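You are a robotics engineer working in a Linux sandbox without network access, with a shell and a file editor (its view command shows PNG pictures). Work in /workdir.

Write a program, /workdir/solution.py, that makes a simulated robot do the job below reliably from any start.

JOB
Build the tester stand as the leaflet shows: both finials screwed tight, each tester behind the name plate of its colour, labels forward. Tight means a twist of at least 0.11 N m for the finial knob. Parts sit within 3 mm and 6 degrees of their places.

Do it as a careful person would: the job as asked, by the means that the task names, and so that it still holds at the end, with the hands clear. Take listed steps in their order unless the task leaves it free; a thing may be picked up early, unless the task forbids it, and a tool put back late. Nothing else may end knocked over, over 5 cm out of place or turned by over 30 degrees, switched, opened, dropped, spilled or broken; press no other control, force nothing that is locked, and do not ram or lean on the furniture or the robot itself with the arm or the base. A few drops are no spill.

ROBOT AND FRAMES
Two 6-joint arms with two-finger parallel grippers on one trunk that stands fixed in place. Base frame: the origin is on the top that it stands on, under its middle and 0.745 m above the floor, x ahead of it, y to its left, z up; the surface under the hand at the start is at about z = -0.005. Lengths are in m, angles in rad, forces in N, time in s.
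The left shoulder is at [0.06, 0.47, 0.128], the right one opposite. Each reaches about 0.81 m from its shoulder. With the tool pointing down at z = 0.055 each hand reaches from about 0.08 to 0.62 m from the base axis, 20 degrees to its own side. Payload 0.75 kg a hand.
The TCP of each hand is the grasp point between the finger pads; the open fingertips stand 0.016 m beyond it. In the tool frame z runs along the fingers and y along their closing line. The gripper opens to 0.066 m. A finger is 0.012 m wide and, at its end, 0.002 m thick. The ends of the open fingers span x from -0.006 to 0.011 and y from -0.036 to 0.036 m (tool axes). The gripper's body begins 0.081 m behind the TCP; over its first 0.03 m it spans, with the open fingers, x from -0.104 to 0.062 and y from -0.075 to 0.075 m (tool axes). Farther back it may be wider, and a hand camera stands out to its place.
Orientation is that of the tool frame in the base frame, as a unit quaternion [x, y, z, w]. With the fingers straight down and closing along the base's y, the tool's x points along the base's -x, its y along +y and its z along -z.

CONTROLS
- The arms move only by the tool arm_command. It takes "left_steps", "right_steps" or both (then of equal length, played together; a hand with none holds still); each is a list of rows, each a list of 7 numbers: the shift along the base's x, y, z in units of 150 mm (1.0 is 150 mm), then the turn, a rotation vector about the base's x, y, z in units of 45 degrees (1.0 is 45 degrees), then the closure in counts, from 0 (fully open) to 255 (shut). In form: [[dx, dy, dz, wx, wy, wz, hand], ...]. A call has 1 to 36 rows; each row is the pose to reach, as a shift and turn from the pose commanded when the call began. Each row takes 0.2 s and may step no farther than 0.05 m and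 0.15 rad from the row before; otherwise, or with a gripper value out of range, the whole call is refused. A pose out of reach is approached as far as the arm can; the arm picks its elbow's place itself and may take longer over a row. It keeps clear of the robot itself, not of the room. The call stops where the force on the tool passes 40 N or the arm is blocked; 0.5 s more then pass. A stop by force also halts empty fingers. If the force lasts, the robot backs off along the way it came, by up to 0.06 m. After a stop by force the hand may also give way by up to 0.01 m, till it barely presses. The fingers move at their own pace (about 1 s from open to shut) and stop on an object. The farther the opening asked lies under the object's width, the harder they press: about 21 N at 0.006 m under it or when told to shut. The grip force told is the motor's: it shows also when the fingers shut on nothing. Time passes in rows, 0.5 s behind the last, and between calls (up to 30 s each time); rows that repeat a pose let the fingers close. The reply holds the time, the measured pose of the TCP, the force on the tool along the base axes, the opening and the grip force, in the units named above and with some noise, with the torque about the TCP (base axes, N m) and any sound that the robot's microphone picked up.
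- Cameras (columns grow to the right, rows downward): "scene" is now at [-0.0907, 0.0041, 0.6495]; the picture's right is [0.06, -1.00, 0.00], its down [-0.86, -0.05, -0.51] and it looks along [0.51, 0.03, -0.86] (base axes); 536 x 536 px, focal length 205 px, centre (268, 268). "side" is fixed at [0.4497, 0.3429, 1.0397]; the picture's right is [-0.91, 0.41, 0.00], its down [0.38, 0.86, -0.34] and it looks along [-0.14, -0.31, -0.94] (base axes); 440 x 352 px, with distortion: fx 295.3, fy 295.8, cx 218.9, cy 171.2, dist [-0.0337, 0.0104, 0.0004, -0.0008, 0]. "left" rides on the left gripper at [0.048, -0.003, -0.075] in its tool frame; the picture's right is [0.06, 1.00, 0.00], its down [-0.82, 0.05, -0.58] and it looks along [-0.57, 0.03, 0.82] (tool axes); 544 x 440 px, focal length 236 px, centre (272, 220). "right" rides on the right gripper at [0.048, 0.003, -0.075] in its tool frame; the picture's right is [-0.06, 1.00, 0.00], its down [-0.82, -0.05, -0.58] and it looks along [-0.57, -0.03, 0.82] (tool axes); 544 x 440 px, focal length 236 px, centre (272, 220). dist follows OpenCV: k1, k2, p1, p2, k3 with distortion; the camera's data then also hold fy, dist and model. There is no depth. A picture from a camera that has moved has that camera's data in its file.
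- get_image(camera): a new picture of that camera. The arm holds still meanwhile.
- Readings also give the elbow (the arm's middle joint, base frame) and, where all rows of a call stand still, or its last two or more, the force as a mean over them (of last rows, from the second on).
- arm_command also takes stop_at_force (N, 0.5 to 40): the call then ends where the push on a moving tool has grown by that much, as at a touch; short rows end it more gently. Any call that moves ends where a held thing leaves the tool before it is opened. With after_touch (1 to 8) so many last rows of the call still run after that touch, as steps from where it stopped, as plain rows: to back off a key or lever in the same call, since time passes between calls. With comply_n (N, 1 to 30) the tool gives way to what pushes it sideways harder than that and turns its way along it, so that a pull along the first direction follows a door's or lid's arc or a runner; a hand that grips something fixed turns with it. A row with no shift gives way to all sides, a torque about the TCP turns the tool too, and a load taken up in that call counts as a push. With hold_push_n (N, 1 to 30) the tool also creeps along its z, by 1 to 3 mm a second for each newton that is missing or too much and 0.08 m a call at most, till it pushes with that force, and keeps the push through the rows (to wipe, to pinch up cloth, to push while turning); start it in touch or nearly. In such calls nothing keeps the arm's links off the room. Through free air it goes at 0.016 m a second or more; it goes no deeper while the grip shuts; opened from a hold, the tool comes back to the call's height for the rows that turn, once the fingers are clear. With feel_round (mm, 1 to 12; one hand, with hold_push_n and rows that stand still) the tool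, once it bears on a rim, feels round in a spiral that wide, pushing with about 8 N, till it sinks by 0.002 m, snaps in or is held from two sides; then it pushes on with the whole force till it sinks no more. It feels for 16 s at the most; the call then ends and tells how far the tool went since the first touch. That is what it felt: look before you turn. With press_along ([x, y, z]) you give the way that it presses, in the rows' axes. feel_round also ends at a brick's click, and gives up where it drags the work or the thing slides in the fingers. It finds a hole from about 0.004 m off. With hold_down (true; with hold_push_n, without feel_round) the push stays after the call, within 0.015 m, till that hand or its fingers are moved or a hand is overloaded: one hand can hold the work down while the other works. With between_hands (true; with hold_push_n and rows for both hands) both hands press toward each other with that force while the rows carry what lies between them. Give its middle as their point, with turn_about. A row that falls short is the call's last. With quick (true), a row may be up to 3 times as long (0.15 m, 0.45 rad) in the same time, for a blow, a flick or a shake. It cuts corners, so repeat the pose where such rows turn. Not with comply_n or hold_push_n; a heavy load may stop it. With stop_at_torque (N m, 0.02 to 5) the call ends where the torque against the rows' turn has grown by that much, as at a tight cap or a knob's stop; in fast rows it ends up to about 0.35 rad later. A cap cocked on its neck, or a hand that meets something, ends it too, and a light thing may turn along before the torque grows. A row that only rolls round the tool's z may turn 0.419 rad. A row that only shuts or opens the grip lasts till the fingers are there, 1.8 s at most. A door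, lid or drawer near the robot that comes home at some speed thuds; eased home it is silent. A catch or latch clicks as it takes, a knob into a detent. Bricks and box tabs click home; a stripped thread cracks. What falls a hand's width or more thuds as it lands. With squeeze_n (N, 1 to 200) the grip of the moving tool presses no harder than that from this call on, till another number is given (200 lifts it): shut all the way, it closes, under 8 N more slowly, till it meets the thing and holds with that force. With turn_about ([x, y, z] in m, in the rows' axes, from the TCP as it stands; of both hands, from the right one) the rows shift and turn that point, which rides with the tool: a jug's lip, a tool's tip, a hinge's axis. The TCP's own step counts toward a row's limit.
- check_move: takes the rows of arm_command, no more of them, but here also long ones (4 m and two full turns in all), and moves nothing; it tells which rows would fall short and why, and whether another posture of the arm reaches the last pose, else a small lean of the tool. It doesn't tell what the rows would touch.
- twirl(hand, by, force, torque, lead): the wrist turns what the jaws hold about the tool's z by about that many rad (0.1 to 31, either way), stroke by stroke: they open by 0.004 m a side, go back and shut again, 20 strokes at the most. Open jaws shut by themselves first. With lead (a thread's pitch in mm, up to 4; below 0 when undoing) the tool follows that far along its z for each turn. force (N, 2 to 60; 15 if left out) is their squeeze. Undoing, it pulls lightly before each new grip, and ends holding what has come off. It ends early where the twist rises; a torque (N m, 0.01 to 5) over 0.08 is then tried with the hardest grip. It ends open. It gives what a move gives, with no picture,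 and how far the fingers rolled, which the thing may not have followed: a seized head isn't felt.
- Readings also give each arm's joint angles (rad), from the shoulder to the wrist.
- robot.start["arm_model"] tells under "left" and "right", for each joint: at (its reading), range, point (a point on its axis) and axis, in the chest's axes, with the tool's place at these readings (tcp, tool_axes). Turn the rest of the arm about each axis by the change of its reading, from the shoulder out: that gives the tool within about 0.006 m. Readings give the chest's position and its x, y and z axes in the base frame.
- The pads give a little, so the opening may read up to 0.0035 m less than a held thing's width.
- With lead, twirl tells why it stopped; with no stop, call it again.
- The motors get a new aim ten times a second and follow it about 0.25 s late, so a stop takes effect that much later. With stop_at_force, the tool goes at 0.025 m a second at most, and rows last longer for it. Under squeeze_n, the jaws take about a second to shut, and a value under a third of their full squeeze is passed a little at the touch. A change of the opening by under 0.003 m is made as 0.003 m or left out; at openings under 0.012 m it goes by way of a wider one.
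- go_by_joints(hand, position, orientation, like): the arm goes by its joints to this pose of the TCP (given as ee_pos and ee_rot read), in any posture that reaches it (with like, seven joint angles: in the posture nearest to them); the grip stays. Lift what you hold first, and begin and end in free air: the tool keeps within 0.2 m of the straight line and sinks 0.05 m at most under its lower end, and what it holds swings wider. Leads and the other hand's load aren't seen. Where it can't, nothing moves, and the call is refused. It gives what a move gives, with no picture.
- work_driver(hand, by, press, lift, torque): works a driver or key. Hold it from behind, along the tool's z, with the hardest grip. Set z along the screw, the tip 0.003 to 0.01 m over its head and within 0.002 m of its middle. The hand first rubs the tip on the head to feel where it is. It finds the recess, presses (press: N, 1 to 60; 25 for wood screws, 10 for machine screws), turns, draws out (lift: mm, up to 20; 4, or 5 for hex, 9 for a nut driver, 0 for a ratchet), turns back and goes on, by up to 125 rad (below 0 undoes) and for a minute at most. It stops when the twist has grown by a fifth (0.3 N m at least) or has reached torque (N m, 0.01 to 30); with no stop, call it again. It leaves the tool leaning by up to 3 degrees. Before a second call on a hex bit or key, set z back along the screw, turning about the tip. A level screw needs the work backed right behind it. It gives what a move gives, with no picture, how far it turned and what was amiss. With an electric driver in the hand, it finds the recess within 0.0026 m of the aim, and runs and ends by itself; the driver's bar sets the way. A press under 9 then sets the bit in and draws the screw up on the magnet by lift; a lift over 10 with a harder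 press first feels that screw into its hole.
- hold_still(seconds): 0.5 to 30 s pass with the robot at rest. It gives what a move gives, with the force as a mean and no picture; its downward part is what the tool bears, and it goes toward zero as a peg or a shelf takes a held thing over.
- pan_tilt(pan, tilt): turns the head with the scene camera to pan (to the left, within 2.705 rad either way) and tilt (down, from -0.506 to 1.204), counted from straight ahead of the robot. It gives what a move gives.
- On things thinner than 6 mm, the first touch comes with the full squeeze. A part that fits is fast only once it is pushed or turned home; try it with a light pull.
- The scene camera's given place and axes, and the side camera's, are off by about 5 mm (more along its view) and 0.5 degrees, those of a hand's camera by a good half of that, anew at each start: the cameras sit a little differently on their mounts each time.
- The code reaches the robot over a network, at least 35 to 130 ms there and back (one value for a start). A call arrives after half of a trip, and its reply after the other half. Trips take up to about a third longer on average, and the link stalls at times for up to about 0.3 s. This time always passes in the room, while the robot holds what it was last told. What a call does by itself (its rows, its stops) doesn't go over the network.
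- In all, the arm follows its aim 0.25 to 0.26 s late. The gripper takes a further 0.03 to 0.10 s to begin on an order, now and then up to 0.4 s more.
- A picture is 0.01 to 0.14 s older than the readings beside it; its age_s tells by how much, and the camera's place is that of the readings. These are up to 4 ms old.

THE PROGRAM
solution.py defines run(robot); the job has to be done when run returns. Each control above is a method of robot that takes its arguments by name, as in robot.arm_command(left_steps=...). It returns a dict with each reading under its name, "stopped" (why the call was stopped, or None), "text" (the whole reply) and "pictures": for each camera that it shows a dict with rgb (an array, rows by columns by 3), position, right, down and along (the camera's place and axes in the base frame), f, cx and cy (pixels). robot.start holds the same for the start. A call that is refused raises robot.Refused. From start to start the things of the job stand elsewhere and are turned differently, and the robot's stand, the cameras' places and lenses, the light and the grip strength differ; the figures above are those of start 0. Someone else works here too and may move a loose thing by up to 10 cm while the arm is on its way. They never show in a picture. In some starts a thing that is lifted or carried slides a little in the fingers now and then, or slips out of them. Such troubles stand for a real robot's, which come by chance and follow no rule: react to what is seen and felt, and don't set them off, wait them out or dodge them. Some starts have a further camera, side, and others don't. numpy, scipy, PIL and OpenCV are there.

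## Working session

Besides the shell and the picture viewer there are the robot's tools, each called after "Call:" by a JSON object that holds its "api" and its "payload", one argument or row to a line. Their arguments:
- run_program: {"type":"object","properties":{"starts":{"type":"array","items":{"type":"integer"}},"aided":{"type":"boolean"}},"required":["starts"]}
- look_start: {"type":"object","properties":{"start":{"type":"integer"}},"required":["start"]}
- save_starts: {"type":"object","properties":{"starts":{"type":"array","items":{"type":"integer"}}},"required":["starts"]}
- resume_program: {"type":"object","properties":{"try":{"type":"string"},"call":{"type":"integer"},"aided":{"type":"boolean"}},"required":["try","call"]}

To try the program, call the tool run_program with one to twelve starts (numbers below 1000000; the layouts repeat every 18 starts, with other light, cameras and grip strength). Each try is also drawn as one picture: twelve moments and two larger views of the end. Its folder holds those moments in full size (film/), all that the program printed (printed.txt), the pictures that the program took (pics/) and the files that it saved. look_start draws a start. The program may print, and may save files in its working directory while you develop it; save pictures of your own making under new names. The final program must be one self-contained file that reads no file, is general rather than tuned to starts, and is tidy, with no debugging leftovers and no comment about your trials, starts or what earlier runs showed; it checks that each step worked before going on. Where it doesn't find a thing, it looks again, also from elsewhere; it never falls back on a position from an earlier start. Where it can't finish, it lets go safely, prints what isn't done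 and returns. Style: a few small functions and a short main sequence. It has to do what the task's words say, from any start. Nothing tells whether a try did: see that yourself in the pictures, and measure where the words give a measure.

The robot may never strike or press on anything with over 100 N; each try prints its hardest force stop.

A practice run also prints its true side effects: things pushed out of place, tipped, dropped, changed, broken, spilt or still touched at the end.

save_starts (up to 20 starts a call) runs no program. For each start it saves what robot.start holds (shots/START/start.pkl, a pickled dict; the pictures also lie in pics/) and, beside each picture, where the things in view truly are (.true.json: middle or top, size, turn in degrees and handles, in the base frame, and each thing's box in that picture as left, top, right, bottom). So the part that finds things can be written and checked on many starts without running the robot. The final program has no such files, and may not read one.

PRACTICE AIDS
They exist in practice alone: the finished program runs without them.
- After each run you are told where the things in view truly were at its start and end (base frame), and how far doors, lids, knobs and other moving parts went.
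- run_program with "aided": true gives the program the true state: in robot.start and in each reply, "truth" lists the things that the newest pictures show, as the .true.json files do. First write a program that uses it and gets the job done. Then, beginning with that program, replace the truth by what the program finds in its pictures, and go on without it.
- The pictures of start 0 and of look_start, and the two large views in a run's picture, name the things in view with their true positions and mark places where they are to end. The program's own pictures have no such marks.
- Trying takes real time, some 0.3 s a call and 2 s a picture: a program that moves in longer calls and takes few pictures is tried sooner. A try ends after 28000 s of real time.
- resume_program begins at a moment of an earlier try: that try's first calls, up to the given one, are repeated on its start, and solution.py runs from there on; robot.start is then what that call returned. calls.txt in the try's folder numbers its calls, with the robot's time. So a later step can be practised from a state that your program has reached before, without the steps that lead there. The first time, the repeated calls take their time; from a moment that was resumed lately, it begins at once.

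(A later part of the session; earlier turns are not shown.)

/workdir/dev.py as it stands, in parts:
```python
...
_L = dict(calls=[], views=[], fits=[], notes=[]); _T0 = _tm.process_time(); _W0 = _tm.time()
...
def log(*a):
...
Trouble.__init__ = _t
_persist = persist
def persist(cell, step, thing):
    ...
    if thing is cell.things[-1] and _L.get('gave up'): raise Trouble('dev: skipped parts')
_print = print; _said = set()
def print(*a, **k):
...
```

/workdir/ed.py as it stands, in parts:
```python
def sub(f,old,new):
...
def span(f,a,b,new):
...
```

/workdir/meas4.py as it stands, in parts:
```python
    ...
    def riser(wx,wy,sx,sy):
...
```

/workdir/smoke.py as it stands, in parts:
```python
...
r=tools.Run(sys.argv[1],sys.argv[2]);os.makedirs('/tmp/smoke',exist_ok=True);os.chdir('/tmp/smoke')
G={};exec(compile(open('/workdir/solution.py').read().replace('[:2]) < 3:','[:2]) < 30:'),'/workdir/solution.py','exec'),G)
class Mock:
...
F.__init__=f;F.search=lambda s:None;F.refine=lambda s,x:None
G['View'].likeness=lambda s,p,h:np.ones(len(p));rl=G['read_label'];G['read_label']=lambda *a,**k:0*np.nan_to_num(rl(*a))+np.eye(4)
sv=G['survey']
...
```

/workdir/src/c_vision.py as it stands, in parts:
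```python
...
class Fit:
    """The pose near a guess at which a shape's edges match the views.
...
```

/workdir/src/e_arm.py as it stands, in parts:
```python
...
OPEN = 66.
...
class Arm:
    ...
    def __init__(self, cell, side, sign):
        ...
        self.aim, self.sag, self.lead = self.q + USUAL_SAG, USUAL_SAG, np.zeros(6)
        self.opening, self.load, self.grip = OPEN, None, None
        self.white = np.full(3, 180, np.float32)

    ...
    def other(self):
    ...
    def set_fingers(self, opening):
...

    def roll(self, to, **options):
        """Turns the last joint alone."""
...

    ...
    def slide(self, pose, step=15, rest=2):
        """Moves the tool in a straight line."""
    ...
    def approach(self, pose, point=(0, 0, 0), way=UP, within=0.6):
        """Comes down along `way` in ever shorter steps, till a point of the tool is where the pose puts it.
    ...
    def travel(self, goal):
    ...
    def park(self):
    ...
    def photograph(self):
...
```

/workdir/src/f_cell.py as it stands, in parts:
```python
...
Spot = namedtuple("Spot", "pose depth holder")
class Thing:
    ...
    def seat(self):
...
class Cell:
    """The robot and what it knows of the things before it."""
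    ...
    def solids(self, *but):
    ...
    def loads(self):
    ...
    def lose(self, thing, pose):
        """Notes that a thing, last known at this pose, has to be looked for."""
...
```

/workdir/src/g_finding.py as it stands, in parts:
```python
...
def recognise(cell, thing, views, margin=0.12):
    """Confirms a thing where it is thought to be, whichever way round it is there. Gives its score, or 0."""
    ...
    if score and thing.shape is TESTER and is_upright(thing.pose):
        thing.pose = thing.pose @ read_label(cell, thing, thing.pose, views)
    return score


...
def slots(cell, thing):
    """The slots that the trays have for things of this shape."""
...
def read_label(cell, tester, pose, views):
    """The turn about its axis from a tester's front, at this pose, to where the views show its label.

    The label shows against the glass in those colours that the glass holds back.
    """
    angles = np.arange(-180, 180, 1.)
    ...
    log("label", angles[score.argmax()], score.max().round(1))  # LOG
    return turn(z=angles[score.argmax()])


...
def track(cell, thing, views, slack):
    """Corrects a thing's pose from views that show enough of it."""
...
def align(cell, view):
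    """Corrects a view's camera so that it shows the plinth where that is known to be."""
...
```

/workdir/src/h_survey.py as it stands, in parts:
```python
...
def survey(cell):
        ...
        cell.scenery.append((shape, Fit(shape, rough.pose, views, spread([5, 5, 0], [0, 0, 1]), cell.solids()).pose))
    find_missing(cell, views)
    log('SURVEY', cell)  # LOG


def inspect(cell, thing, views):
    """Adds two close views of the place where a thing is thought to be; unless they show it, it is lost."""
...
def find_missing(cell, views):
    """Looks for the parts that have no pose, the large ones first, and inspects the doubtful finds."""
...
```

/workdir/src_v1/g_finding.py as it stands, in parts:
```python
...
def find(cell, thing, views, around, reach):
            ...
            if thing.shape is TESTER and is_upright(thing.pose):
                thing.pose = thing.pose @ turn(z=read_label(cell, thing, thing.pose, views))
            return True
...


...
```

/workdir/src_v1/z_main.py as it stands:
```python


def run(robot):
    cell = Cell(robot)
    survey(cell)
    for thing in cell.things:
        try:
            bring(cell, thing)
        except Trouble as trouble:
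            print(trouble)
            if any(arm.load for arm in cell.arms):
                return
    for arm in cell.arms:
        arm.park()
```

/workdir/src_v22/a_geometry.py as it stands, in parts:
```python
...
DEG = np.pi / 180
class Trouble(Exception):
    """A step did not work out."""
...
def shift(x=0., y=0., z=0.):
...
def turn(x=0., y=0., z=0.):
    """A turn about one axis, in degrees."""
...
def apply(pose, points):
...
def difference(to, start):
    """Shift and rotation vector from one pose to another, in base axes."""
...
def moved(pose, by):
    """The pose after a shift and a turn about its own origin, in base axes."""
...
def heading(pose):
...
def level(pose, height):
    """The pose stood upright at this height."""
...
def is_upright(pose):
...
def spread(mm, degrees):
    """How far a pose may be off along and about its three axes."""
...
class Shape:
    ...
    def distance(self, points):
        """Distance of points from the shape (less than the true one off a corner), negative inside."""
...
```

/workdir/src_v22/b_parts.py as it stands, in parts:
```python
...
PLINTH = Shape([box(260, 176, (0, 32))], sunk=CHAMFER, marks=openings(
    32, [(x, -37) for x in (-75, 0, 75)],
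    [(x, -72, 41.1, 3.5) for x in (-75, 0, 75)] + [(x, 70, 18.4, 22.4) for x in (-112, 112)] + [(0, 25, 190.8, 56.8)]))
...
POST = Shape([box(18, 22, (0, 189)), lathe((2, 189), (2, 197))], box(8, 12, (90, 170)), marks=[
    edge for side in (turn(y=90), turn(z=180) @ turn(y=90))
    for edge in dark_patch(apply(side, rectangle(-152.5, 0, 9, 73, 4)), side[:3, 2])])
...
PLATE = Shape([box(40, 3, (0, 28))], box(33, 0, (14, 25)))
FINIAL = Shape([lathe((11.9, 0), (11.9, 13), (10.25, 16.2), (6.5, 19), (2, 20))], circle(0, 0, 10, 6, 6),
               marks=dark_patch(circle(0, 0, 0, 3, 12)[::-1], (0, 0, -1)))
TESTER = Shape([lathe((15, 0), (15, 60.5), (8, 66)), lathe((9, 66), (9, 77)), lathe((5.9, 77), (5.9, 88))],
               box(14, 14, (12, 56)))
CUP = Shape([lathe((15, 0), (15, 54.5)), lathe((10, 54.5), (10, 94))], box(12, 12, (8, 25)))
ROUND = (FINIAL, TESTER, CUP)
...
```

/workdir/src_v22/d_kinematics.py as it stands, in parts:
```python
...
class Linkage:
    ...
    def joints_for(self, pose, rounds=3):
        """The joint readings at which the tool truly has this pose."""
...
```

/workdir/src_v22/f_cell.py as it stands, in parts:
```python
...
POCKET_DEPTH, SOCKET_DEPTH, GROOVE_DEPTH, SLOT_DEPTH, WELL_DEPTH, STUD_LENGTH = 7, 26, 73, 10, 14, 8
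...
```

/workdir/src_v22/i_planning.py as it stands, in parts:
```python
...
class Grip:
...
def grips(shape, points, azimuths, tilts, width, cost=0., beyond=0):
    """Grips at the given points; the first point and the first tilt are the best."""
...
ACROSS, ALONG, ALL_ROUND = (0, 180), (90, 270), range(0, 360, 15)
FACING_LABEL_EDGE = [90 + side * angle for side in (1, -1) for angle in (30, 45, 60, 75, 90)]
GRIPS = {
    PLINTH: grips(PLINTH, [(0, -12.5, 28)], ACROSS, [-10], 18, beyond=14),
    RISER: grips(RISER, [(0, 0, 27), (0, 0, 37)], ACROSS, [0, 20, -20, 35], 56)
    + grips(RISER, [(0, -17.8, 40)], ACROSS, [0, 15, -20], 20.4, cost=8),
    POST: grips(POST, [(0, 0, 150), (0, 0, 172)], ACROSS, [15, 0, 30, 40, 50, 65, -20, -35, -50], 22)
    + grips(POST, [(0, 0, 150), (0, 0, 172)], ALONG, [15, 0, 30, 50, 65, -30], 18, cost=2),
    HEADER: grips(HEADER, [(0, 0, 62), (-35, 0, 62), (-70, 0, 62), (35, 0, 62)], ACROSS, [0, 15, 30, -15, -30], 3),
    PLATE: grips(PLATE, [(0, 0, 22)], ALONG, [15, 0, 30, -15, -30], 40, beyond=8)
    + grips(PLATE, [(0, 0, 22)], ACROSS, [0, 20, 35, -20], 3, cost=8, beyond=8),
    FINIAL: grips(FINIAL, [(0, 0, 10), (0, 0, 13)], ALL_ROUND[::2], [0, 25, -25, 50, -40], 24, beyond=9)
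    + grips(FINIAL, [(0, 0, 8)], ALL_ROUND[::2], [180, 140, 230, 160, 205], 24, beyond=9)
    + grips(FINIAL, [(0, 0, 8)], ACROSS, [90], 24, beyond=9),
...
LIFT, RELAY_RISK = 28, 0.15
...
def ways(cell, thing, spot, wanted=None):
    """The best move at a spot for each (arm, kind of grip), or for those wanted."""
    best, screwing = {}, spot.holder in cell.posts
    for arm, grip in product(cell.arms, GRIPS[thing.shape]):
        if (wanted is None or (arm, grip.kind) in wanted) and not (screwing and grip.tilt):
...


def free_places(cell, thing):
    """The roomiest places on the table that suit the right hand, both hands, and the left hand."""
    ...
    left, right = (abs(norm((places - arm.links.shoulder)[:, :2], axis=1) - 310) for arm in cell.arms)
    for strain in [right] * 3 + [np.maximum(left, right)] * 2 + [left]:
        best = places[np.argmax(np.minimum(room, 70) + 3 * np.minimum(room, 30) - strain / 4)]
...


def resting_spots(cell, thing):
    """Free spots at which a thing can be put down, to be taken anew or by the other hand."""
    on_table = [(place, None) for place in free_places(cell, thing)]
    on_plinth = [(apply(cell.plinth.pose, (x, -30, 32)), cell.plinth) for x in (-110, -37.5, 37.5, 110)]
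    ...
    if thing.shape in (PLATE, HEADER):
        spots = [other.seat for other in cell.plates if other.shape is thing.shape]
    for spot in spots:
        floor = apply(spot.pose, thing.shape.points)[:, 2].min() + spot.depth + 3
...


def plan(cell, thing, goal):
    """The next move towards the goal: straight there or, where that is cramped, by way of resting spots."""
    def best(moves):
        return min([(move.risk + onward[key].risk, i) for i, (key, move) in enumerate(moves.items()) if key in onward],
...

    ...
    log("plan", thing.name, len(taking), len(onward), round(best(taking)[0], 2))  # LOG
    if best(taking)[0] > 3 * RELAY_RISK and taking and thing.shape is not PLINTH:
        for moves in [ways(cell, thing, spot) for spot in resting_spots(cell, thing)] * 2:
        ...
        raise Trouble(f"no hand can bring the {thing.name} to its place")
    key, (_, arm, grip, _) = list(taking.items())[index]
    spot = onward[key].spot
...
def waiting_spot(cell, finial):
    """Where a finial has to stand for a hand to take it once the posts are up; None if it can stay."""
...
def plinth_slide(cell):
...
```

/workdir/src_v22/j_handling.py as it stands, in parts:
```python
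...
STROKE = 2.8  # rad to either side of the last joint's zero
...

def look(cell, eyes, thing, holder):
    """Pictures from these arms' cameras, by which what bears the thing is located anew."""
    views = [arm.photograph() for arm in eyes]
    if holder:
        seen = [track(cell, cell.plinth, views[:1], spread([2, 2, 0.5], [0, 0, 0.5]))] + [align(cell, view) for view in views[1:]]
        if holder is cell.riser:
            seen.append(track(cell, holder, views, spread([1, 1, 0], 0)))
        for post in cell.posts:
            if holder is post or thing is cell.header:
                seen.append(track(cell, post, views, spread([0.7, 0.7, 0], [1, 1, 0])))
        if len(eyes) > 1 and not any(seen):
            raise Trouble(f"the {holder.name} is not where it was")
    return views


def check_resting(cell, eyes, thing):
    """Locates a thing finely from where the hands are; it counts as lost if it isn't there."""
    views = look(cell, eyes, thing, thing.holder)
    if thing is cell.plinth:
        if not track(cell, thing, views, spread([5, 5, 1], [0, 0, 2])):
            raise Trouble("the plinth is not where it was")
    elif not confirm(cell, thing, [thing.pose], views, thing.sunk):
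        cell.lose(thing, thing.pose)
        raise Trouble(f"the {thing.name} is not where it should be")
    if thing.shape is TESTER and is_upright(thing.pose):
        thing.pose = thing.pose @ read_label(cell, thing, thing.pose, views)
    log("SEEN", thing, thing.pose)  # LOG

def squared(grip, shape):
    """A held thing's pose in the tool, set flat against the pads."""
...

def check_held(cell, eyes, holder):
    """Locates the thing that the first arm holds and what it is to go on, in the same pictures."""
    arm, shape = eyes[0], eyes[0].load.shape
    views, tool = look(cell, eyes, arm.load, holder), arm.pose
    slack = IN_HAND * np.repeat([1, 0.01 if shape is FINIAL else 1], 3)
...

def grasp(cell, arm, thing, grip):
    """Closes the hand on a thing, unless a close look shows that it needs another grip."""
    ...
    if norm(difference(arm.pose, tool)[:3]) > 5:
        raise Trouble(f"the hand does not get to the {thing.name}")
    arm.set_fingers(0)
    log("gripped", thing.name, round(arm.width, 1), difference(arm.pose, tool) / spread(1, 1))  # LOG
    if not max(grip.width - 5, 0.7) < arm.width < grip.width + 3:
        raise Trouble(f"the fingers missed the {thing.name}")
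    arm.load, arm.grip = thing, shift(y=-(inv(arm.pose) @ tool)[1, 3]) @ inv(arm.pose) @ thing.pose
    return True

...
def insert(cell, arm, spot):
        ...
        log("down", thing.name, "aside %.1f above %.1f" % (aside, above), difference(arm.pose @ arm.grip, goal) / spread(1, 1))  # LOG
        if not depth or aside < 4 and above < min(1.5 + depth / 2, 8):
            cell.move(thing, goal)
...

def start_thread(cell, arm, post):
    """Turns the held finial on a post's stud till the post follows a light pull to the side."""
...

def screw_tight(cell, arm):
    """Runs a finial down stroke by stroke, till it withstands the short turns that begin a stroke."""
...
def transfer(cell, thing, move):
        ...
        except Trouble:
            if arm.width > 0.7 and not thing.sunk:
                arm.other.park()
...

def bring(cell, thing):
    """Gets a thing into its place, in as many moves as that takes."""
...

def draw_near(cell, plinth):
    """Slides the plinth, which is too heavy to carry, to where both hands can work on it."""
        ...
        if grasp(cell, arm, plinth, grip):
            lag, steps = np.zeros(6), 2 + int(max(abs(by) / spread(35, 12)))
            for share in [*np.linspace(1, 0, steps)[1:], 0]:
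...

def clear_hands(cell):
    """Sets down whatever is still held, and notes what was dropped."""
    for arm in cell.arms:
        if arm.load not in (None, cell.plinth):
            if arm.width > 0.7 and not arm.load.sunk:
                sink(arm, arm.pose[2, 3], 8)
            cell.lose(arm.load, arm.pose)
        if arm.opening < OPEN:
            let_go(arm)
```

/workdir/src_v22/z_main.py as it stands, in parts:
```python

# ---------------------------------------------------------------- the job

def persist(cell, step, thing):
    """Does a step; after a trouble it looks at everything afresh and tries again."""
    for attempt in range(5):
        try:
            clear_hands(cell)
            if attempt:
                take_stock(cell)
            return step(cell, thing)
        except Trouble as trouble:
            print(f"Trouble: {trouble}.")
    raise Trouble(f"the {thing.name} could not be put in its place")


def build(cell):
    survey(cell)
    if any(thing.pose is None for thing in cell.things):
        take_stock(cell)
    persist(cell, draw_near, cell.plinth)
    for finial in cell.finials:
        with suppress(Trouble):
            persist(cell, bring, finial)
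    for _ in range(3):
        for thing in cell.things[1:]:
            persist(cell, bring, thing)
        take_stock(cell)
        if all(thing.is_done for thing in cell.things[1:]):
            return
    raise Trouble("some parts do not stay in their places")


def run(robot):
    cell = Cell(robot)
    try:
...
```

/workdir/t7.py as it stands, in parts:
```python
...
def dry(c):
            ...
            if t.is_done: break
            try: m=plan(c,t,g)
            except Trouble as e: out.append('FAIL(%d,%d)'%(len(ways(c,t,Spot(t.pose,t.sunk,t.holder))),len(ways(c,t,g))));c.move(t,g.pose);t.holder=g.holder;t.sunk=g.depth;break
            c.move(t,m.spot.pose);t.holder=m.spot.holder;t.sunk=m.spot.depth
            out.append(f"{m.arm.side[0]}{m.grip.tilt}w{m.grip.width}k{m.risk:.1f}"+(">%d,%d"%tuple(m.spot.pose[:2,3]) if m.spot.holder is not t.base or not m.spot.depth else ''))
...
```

```bash
cd /workdir && cat > /tmp/e1.py <<'EOF'
from ed import *
# ---- handling
span('j','def look(cell','def squared(','''def look(cell, eyes, thing, holder):
    """Pictures from these arms' cameras, by which what bears the thing is located anew."""
    views = [arm.photograph() for arm in eyes]
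    if holder:
        seen = [track(cell, cell.plinth, views[:1], spread([2, 2, 1.5], [0, 0, 0.5]))]
        seen += [align(cell, view) for view in views[1:]]
        seen += [track(cell, post, views, spread([0.7, 0.7, 0], [1, 1, 0]))
                 for post in cell.posts if holder is post or thing is cell.header]
        if len(eyes) > 1 and not any(seen):
            raise Trouble(f"the {holder.name} is not where it was")
    return views


def check_resting(cell, eyes, thing):
    """Locates a thing finely from where the hands are; it counts as lost if it isn't there."""
    views = look(cell, eyes, thing, thing.holder)
    if thing is cell.plinth:
        if not track(cell, thing, views, spread([5, 5, 1], [0, 0, 2])):
            raise Trouble("the plinth is not where it was")
    elif not recognise(cell, thing, views):
        cell.lose(thing, thing.pose)
        raise Trouble(f"the {thing.name} is not where it should be")
    log("SEEN", thing, thing.pose)  # LOG


''')
span('j','def check_held(','def grasp(','''def is_possible(cell, shape, pose, goal):
    """Whether a shape at this pose keeps out of all solids, but for the recess of its goal."""
    points = apply(pose, shape.points)
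    points = points[shape.distance(apply(inv(goal), points)) > 3]
    return all((solid.distance(apply(inv(at), points)) > -2).all() for solid, at in cell.solids())


def check_held(cell, arm, views, goal):
    """Locates the held thing: where it was first gripped, where it was last seen, or farther off."""
    shape, tool = arm.load.shape, arm.pose
    slack = IN_HAND * np.repeat([1, 0.01 if shape is FINIAL else 1], 3)
    first, last, slid = (Fit(shape, tool @ squared(grip, shape), views, slack * wider, cell.solids(), tool)
                         for grip, wider in ((arm.first_grip, 1), (arm.grip, 1), (arm.grip, [4, 1, 4, 2, 5, 3])))
    doubts = {first: 0, last: 0.03, slid: 0.06 if is_possible(cell, shape, slid.pose, goal) else 1}
    fit = max(doubts, key=lambda fit: fit.quality - doubts[fit])
    if fit.quality < 0.3:
        raise Trouble(f"the {arm.load.name} has shifted in the fingers")
    arm.grip = inv(tool) @ fit.pose @ turn(z=heading(inv(fit.pose) @ tool @ arm.grip) * (shape in ROUND))
    if shape is TESTER:
        label = read_label(cell, arm.load, tool @ arm.grip, views)
        arm.grip = arm.grip @ turn(z=label * (abs(label) < 25))
    log("HELD", arm.load, tool @ arm.grip)  # LOG


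''')
sub('j','''        raise Trouble(f"the hand does not get to the {thing.name}")
''','''        raise Trouble(f"the hand does not get to the {thing.name}")
    if thing.shape is PLATE and not is_upright(thing.pose):
        sink(arm, 8, 2)
''')
sub('j','''    arm.load, arm.grip = thing, shift(y=-(inv(arm.pose) @ tool)[1, 3]) @ inv(arm.pose) @ thing.pose
''','''    arm.load = thing
    arm.grip = arm.first_grip = shift(y=-(inv(arm.pose) @ tool)[1, 3]) @ inv(arm.pose) @ thing.pose
''')
sub('j','''        check_held(cell, eyes, holder)
        pose = holder.pose @ on_holder if holder else spot.pose
        return between_posts(cell, pose) if holder and thing is cell.header else pose
''','''        views = look(cell, eyes, thing, holder)
        pose = holder.pose @ on_holder if holder else spot.pose
        pose = between_posts(cell, pose) if holder and thing is cell.header else pose
        check_held(cell, arm, views, pose)
        return pose
''')
sub('j','aside < 4 and above < min(1.5 + depth / 2, 8)','aside < 8 and above < min(2 + depth / 4, 7)')
span('j','def start_thread(','def screw_tight(','''def post_follows(cell, arm, post, tool):
    """Whether a post's stud stays in the held finial as the tool pulls aside to this pose."""
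    arm.slide(tool, step=3)
    views, foot, tip = [arm.photograph()], apply(arm.pose, arm.grip[:3, 3]), (0, 0, 196)
    fits = [Fit(POST, guess, views, spread([3, 3, 0], [1.5, 1.5, 1]), cell.solids(post) + cell.loads(), guess @ shift(z=190))
            for guess in (post.pose, shift(*foot - apply(post.pose, tip)) @ post.pose)]
    lag = apply(max(fits, key=lambda fit: fit.quality).pose, tip) - foot
    log("pulled", (lag @ tool[:3, :3]).round(1), difference(arm.pose, tool)[:3], cell.readings[arm.side + "_contact_force"])  # LOG
    return abs(lag @ tool[:3, 1]) < 1.8


def start_thread(cell, arm, post):
    """Turns the held finial on a post's stud till the post follows a light pull to either side."""
    finial = arm.load
    arm.travel(arm.links.joints_for(over_stud(arm, post.pose, STUD_LENGTH + LIFT)))
    eyes = [arm] + bring_observer(arm, over_stud(arm, post.pose, 0) @ arm.grip, STUD_LENGTH)
    for peck in PECKS:
        check_held(cell, arm, look(cell, eyes, finial, post), finial.seat.pose)
        if arm.grip[2, 3] < FINIAL_FOOT - 4:
            raise Trouble(f"the {finial.name} has slid up between the fingers")
        tool = shift(*peck) @ over_stud(arm, post.pose, STUD_LENGTH - FINIAL_FOOT) @ shift(*-arm.grip[:3, 3])
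        arm.approach(shift(z=3.5) @ tool, arm.grip[:3, 3])
        log("hover", difference(arm.pose, tool) / spread(1, 1), arm.grip[:3, 3])  # LOG
        finial.pose, finial.sunk, finial.holder = finial.seat
        arm.slide(shift(z=-8) @ arm.pose, step=3)
        arm.roll(STROKE)
        turned = tool @ turn(z=2 * STROKE / DEG)
        arm.slide(shift(z=6) @ turned, step=3)
        if all(post_follows(cell, arm, post, shift(z=6) @ turned @ shift(y=aside)) for aside in (6, -6)):
            arm.slide(turned, step=3)
            return eyes
        arm.roll(-STROKE)
        arm.slide(shift(z=16) @ tool, step=5)
        finial.sunk, finial.holder = 0, None
    raise Trouble(f"the {finial.name} does not catch its thread")


''')
sub('j','''            if arm.width > 0.7 and not thing.sunk:''','''            if not thing.sunk and arm.still_holds():''')
span('j','def bring(cell','def draw_near(','''def carry_out(cell, thing, move):
    """Makes a move. A grip that ends in trouble is remembered, so that another is tried next."""
    log("STATE", cell, thing)  # LOG
    thing.failed_grips.append((move.arm, thing.pose @ move.grip.pose))
    if grasp(cell, move.arm, thing, move.grip):
        transfer(cell, thing, move)
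    thing.failed_grips.pop()


def bring(cell, thing):
    """Gets a thing into its place, in as many moves as that takes."""
    for _ in range(8):
        if thing.pose is None:
            raise Trouble(f"the {thing.name} is not to be found")
        if thing.is_done:
            return
        move = plan(cell, thing, thing.seat)
        if move is None:
            raise Trouble(f"no hand can bring the {thing.name} to its place")
        carry_out(cell, thing, move)
    raise Trouble(f"the {thing.name} does not come right")


def set_ready(cell, finial):
    """Stands a finial where a hand can take it once the posts are up, if that is needed and can be done."""
    for _ in range(6):
        spot = finial.pose is not None and waiting_spot(cell, finial)
        move = spot and plan(cell, finial, spot)
        if not move:
            return
        carry_out(cell, finial, move)


''')
span('j','def draw_near(','            lag, steps =','''def draw_near(cell):
    """Slides the plinth, which is too heavy to carry, to where both hands can work on it."""
    plinth = cell.plinth
    for _ in range(4):
        by = plinth_slide(cell)
        move = by is not None and plan(cell, plinth, Spot(moved(plinth.pose, by), 0, None))
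        if not move:
            return
        _, arm, grip, (goal, *_) = move
        if grasp(cell, arm, plinth, grip):
''')
span('j','def clear_hands(',None,'''def clear_hands(cell):
    """Sets down whatever is still held, and notes that it has to be looked for."""
    for arm in cell.arms:
        if arm.load not in (None, cell.plinth):
            if not arm.load.sunk and arm.still_holds():
                sink(arm, arm.pose[2, 3], 8)
            cell.lose(arm.load, level(arm.pose @ arm.grip, cell.table + 14))
        if arm.opening < OPEN:
            let_go(arm)
''')
# ---- arm
sub('e','''        self.opening, self.load, self.grip = OPEN, None, None
''','''        self.opening, self.load, self.grip, self.first_grip = OPEN, None, None, None
''')
sub('e','''    def roll(self''','''    def still_holds(self):
        self.set_fingers(0)
        return self.width > 0.7

    def roll(self''')
# ---- finding
sub('g','''thing.pose = thing.pose @ read_label(cell, thing, thing.pose, views)''','''thing.pose = thing.pose @ turn(z=read_label(cell, thing, thing.pose, views))''')
sub('g','''    """The turn about its axis from a tester's front, at this pose, to where the views show its label.

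    The label shows against the glass in those colours that the glass holds back.
''','''    """The angle from a tester's front, at this pose, to where the views show its label.

    The label shows against the glass in those colours that the glass holds back. From afar, a
    small angle cannot be told from none.
''')
sub('g','''    return turn(z=angles[score.argmax()])
''','''    angle, distance = angles[score.argmax()], min(norm((view.pose - pose)[:3, 3]) for view in views)
    return angle * (abs(angle) > (distance - 200) / 20)
''')
# ---- planning
sub('i','''    + grips(POST, [(0, 0, 150), (0, 0, 172)], ALONG, [15, 0, 30, 50, 65, -30], 18, cost=2),
''','''    + grips(POST, [(0, 0, 150), (0, 0, 172)], ALONG, [15, 0, 30, 50, 65, -30], 18, cost=2)
    + grips(POST, [(0, 0, 115)], ACROSS, SLANTS, 22, cost=10, beyond=12)
    + grips(POST, [(0, 0, 115)], ALONG, SLANTS, 18, cost=10, beyond=12),
''')
sub('i','''    + grips(PLATE, [(0, 0, 22)], ACROSS, [0, 20, 35, -20], 3, cost=8, beyond=8),
''','''    + grips(PLATE, [(0, 0, 22)], ACROSS, [0, 20, 35, -20], 3, cost=8, beyond=8)
    + grips(PLATE, [(0, 0, 22)], ALONG, [60, 70, 50], 40, cost=10, beyond=14.5),
''')
sub('i','''FACING_LABEL_EDGE = ''','''SLANTS = [55, 65, -55, -65]  # tilts at which a thing can be taken lying and set down standing
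FACING_LABEL_EDGE = ''')
sub('i','''    for arm, grip in product(cell.arms, GRIPS[thing.shape]):''','''    taken_as = CUP if thing.shape is TESTER and not is_upright(thing.pose) else thing.shape
    for arm, grip in product(cell.arms, GRIPS[taken_as]):''')
sub('i','def free_places(cell, thing):','def free_places(cell, thing, rounds):')
sub('i','for strain in [right] * 3 + [np.maximum(left, right)] * 2 + [left]:','for strain in ([right] * 3 + [np.maximum(left, right)] * 2 + [left]) * rounds:')
sub('i','def resting_spots(cell, thing):','def resting_spots(cell, thing, rounds=1):')
sub('i','free_places(cell, thing)]','free_places(cell, thing, rounds)]')
sub('i','''        spots = [other.seat for other in cell.plates if other.shape is thing.shape]
''','''        spots = slots(cell, thing) + [other.seat for other in cell.plates if other.shape is thing.shape]
        spots += [spot._replace(pose=spot.pose @ turn(z=180)) for spot in spots if not is_upright(thing.pose)]
''')
span('i','''    """The next move towards the goal''','''    def best(moves)''','''    """The next move towards the goal, by way of resting spots where the straight one is cramped; None if there is none."""
''')
span('i','    if best(taking)[0] > 3 * RELAY_RISK','    key, (_, arm','''    for rounds, bearable in ((1, 3 * RELAY_RISK), (3, 20)):
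        if best(taking)[0] > bearable and taking and onward and thing.shape is not PLINTH:
            for moves in [ways(cell, thing, spot) for spot in resting_spots(cell, thing, rounds)] * 2:
                rest = best(moves)[0] + RELAY_RISK
                for key, move in moves.items():
                    if move.risk + rest < onward.get(key, [np.inf])[0]:
                        onward[key] = move._replace(risk=move.risk + rest)
    value, index = best(taking)
    if value == np.inf:
        return None
''')
open('/workdir/src/z_main.py','w').write('''

# ---------------------------------------------------------------- the job

def assemble(cell):
    """Follows the leaflet from the first step that is not done."""
    if not cell.riser.is_done:
        draw_near(cell)
        for finial in cell.finials:
            set_ready(cell, finial)
    for part in cell.parts:
        bring(cell, part)


def run(robot):
    """Looks at everything and builds what is missing, till a look shows the whole stand."""
    cell, look_over = Cell(robot), survey
    for _ in range(14):
        try:
            clear_hands(cell)
            look_over(cell)
            look_over = take_stock
            if all(part.is_done for part in cell.parts):
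                print("The stand is built.")
                return
            assemble(cell)
        except Trouble as trouble:
            print(f"Trouble: {trouble}.")
    with suppress(Trouble):
        clear_hands(cell)
        for arm in cell.arms:
            arm.park()
    print("Giving up. Not done:", ", ".join(part.name for part in cell.parts if not part.is_done) or "the last check")
''')
sub('h','''    find_missing(cell, views)
    log('SURVEY', cell)  # LOG
''','''    find_missing(cell, views)
    log('SURVEY', cell)  # LOG
    if any(part.pose is None for part in cell.parts):
        take_stock(cell)
''')
span('/workdir/dev.py','_persist = persist','_print = print','''_ts = take_stock
class _Enough(Exception): pass
def take_stock(cell):
    k = sum(p.is_done for p in cell.parts); _L.setdefault('progress', []).append(k)
    if _L['progress'][-5:] == [k] * 5: raise _Enough([p.name for p in cell.parts if not p.is_done][:2])
    _ts(cell)
''')
sub('/workdir/smoke.py',".replace('[:2]) < 3:','[:2]) < 30:')",".replace('1]) < 1.8','1]) < 30')")
sub('/workdir/t7.py','''            try: m=plan(c,t,g)
            except Trouble as e: out''','''            m=plan(c,t,g)
            if m is None and j<2: break
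            if m is None: out''')
EOF
python3 /tmp/e1.py 2>&1 || PYTHONPATH=/workdir python3 /tmp/e1.py; ./build.sh && OMP_NUM_THREADS=1 python3 smoke.py 18 1 | uniq -c | tail
```

```text
      1     elif not recognise(cell, thing, views):
      1              ~~~~~~~~~^^^^^^^^^^^^^^^^^^^^
      1   File "/workdir/solution.py", line 892, in recognise
      1     thing.pose = thing.pose @ turn(z=read_label(cell, thing, thing.pose, views))
      1                               ~~~~^^^^^^^^^^^^^^^^^^^^^^^^^^^^^^^^^^^^^^^^^^^^^^
      1   File "/workdir/solution.py", line 46, in turn
      1     return twist([0, 0, 0, x * DEG, y * DEG, z * DEG])
      1   File "/workdir/solution.py", line 31, in twist
      1 [669] END cpu 94 wall 95 sim 1172 pics 138
      1 
```

```bash
cd /workdir && sed -i "s/0\*np.nan_to_num(rl(\*a))+np.eye(4)/0*np.nan_to_num(rl(*a))/" smoke.py && (OMP_NUM_THREADS=1 python3 t7.py 0 3 7 9 > o1.txt 2>&1 &) ; OMP_NUM_THREADS=1 python3 smoke.py 18 1 | uniq -c | tail; cat o1.txt
```

```text
      1 The stand is built.
      1 [894] END cpu 125 wall 126 sim 1566 pics 201
      1 
0 fin right post r-25w24k0.1>268,106 | blue plate l15w40k0.4>294,-8 r-15w40k0.1 | blotter cup r-115w30k0.4>380,-47 l55w30k0.1 44s
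```

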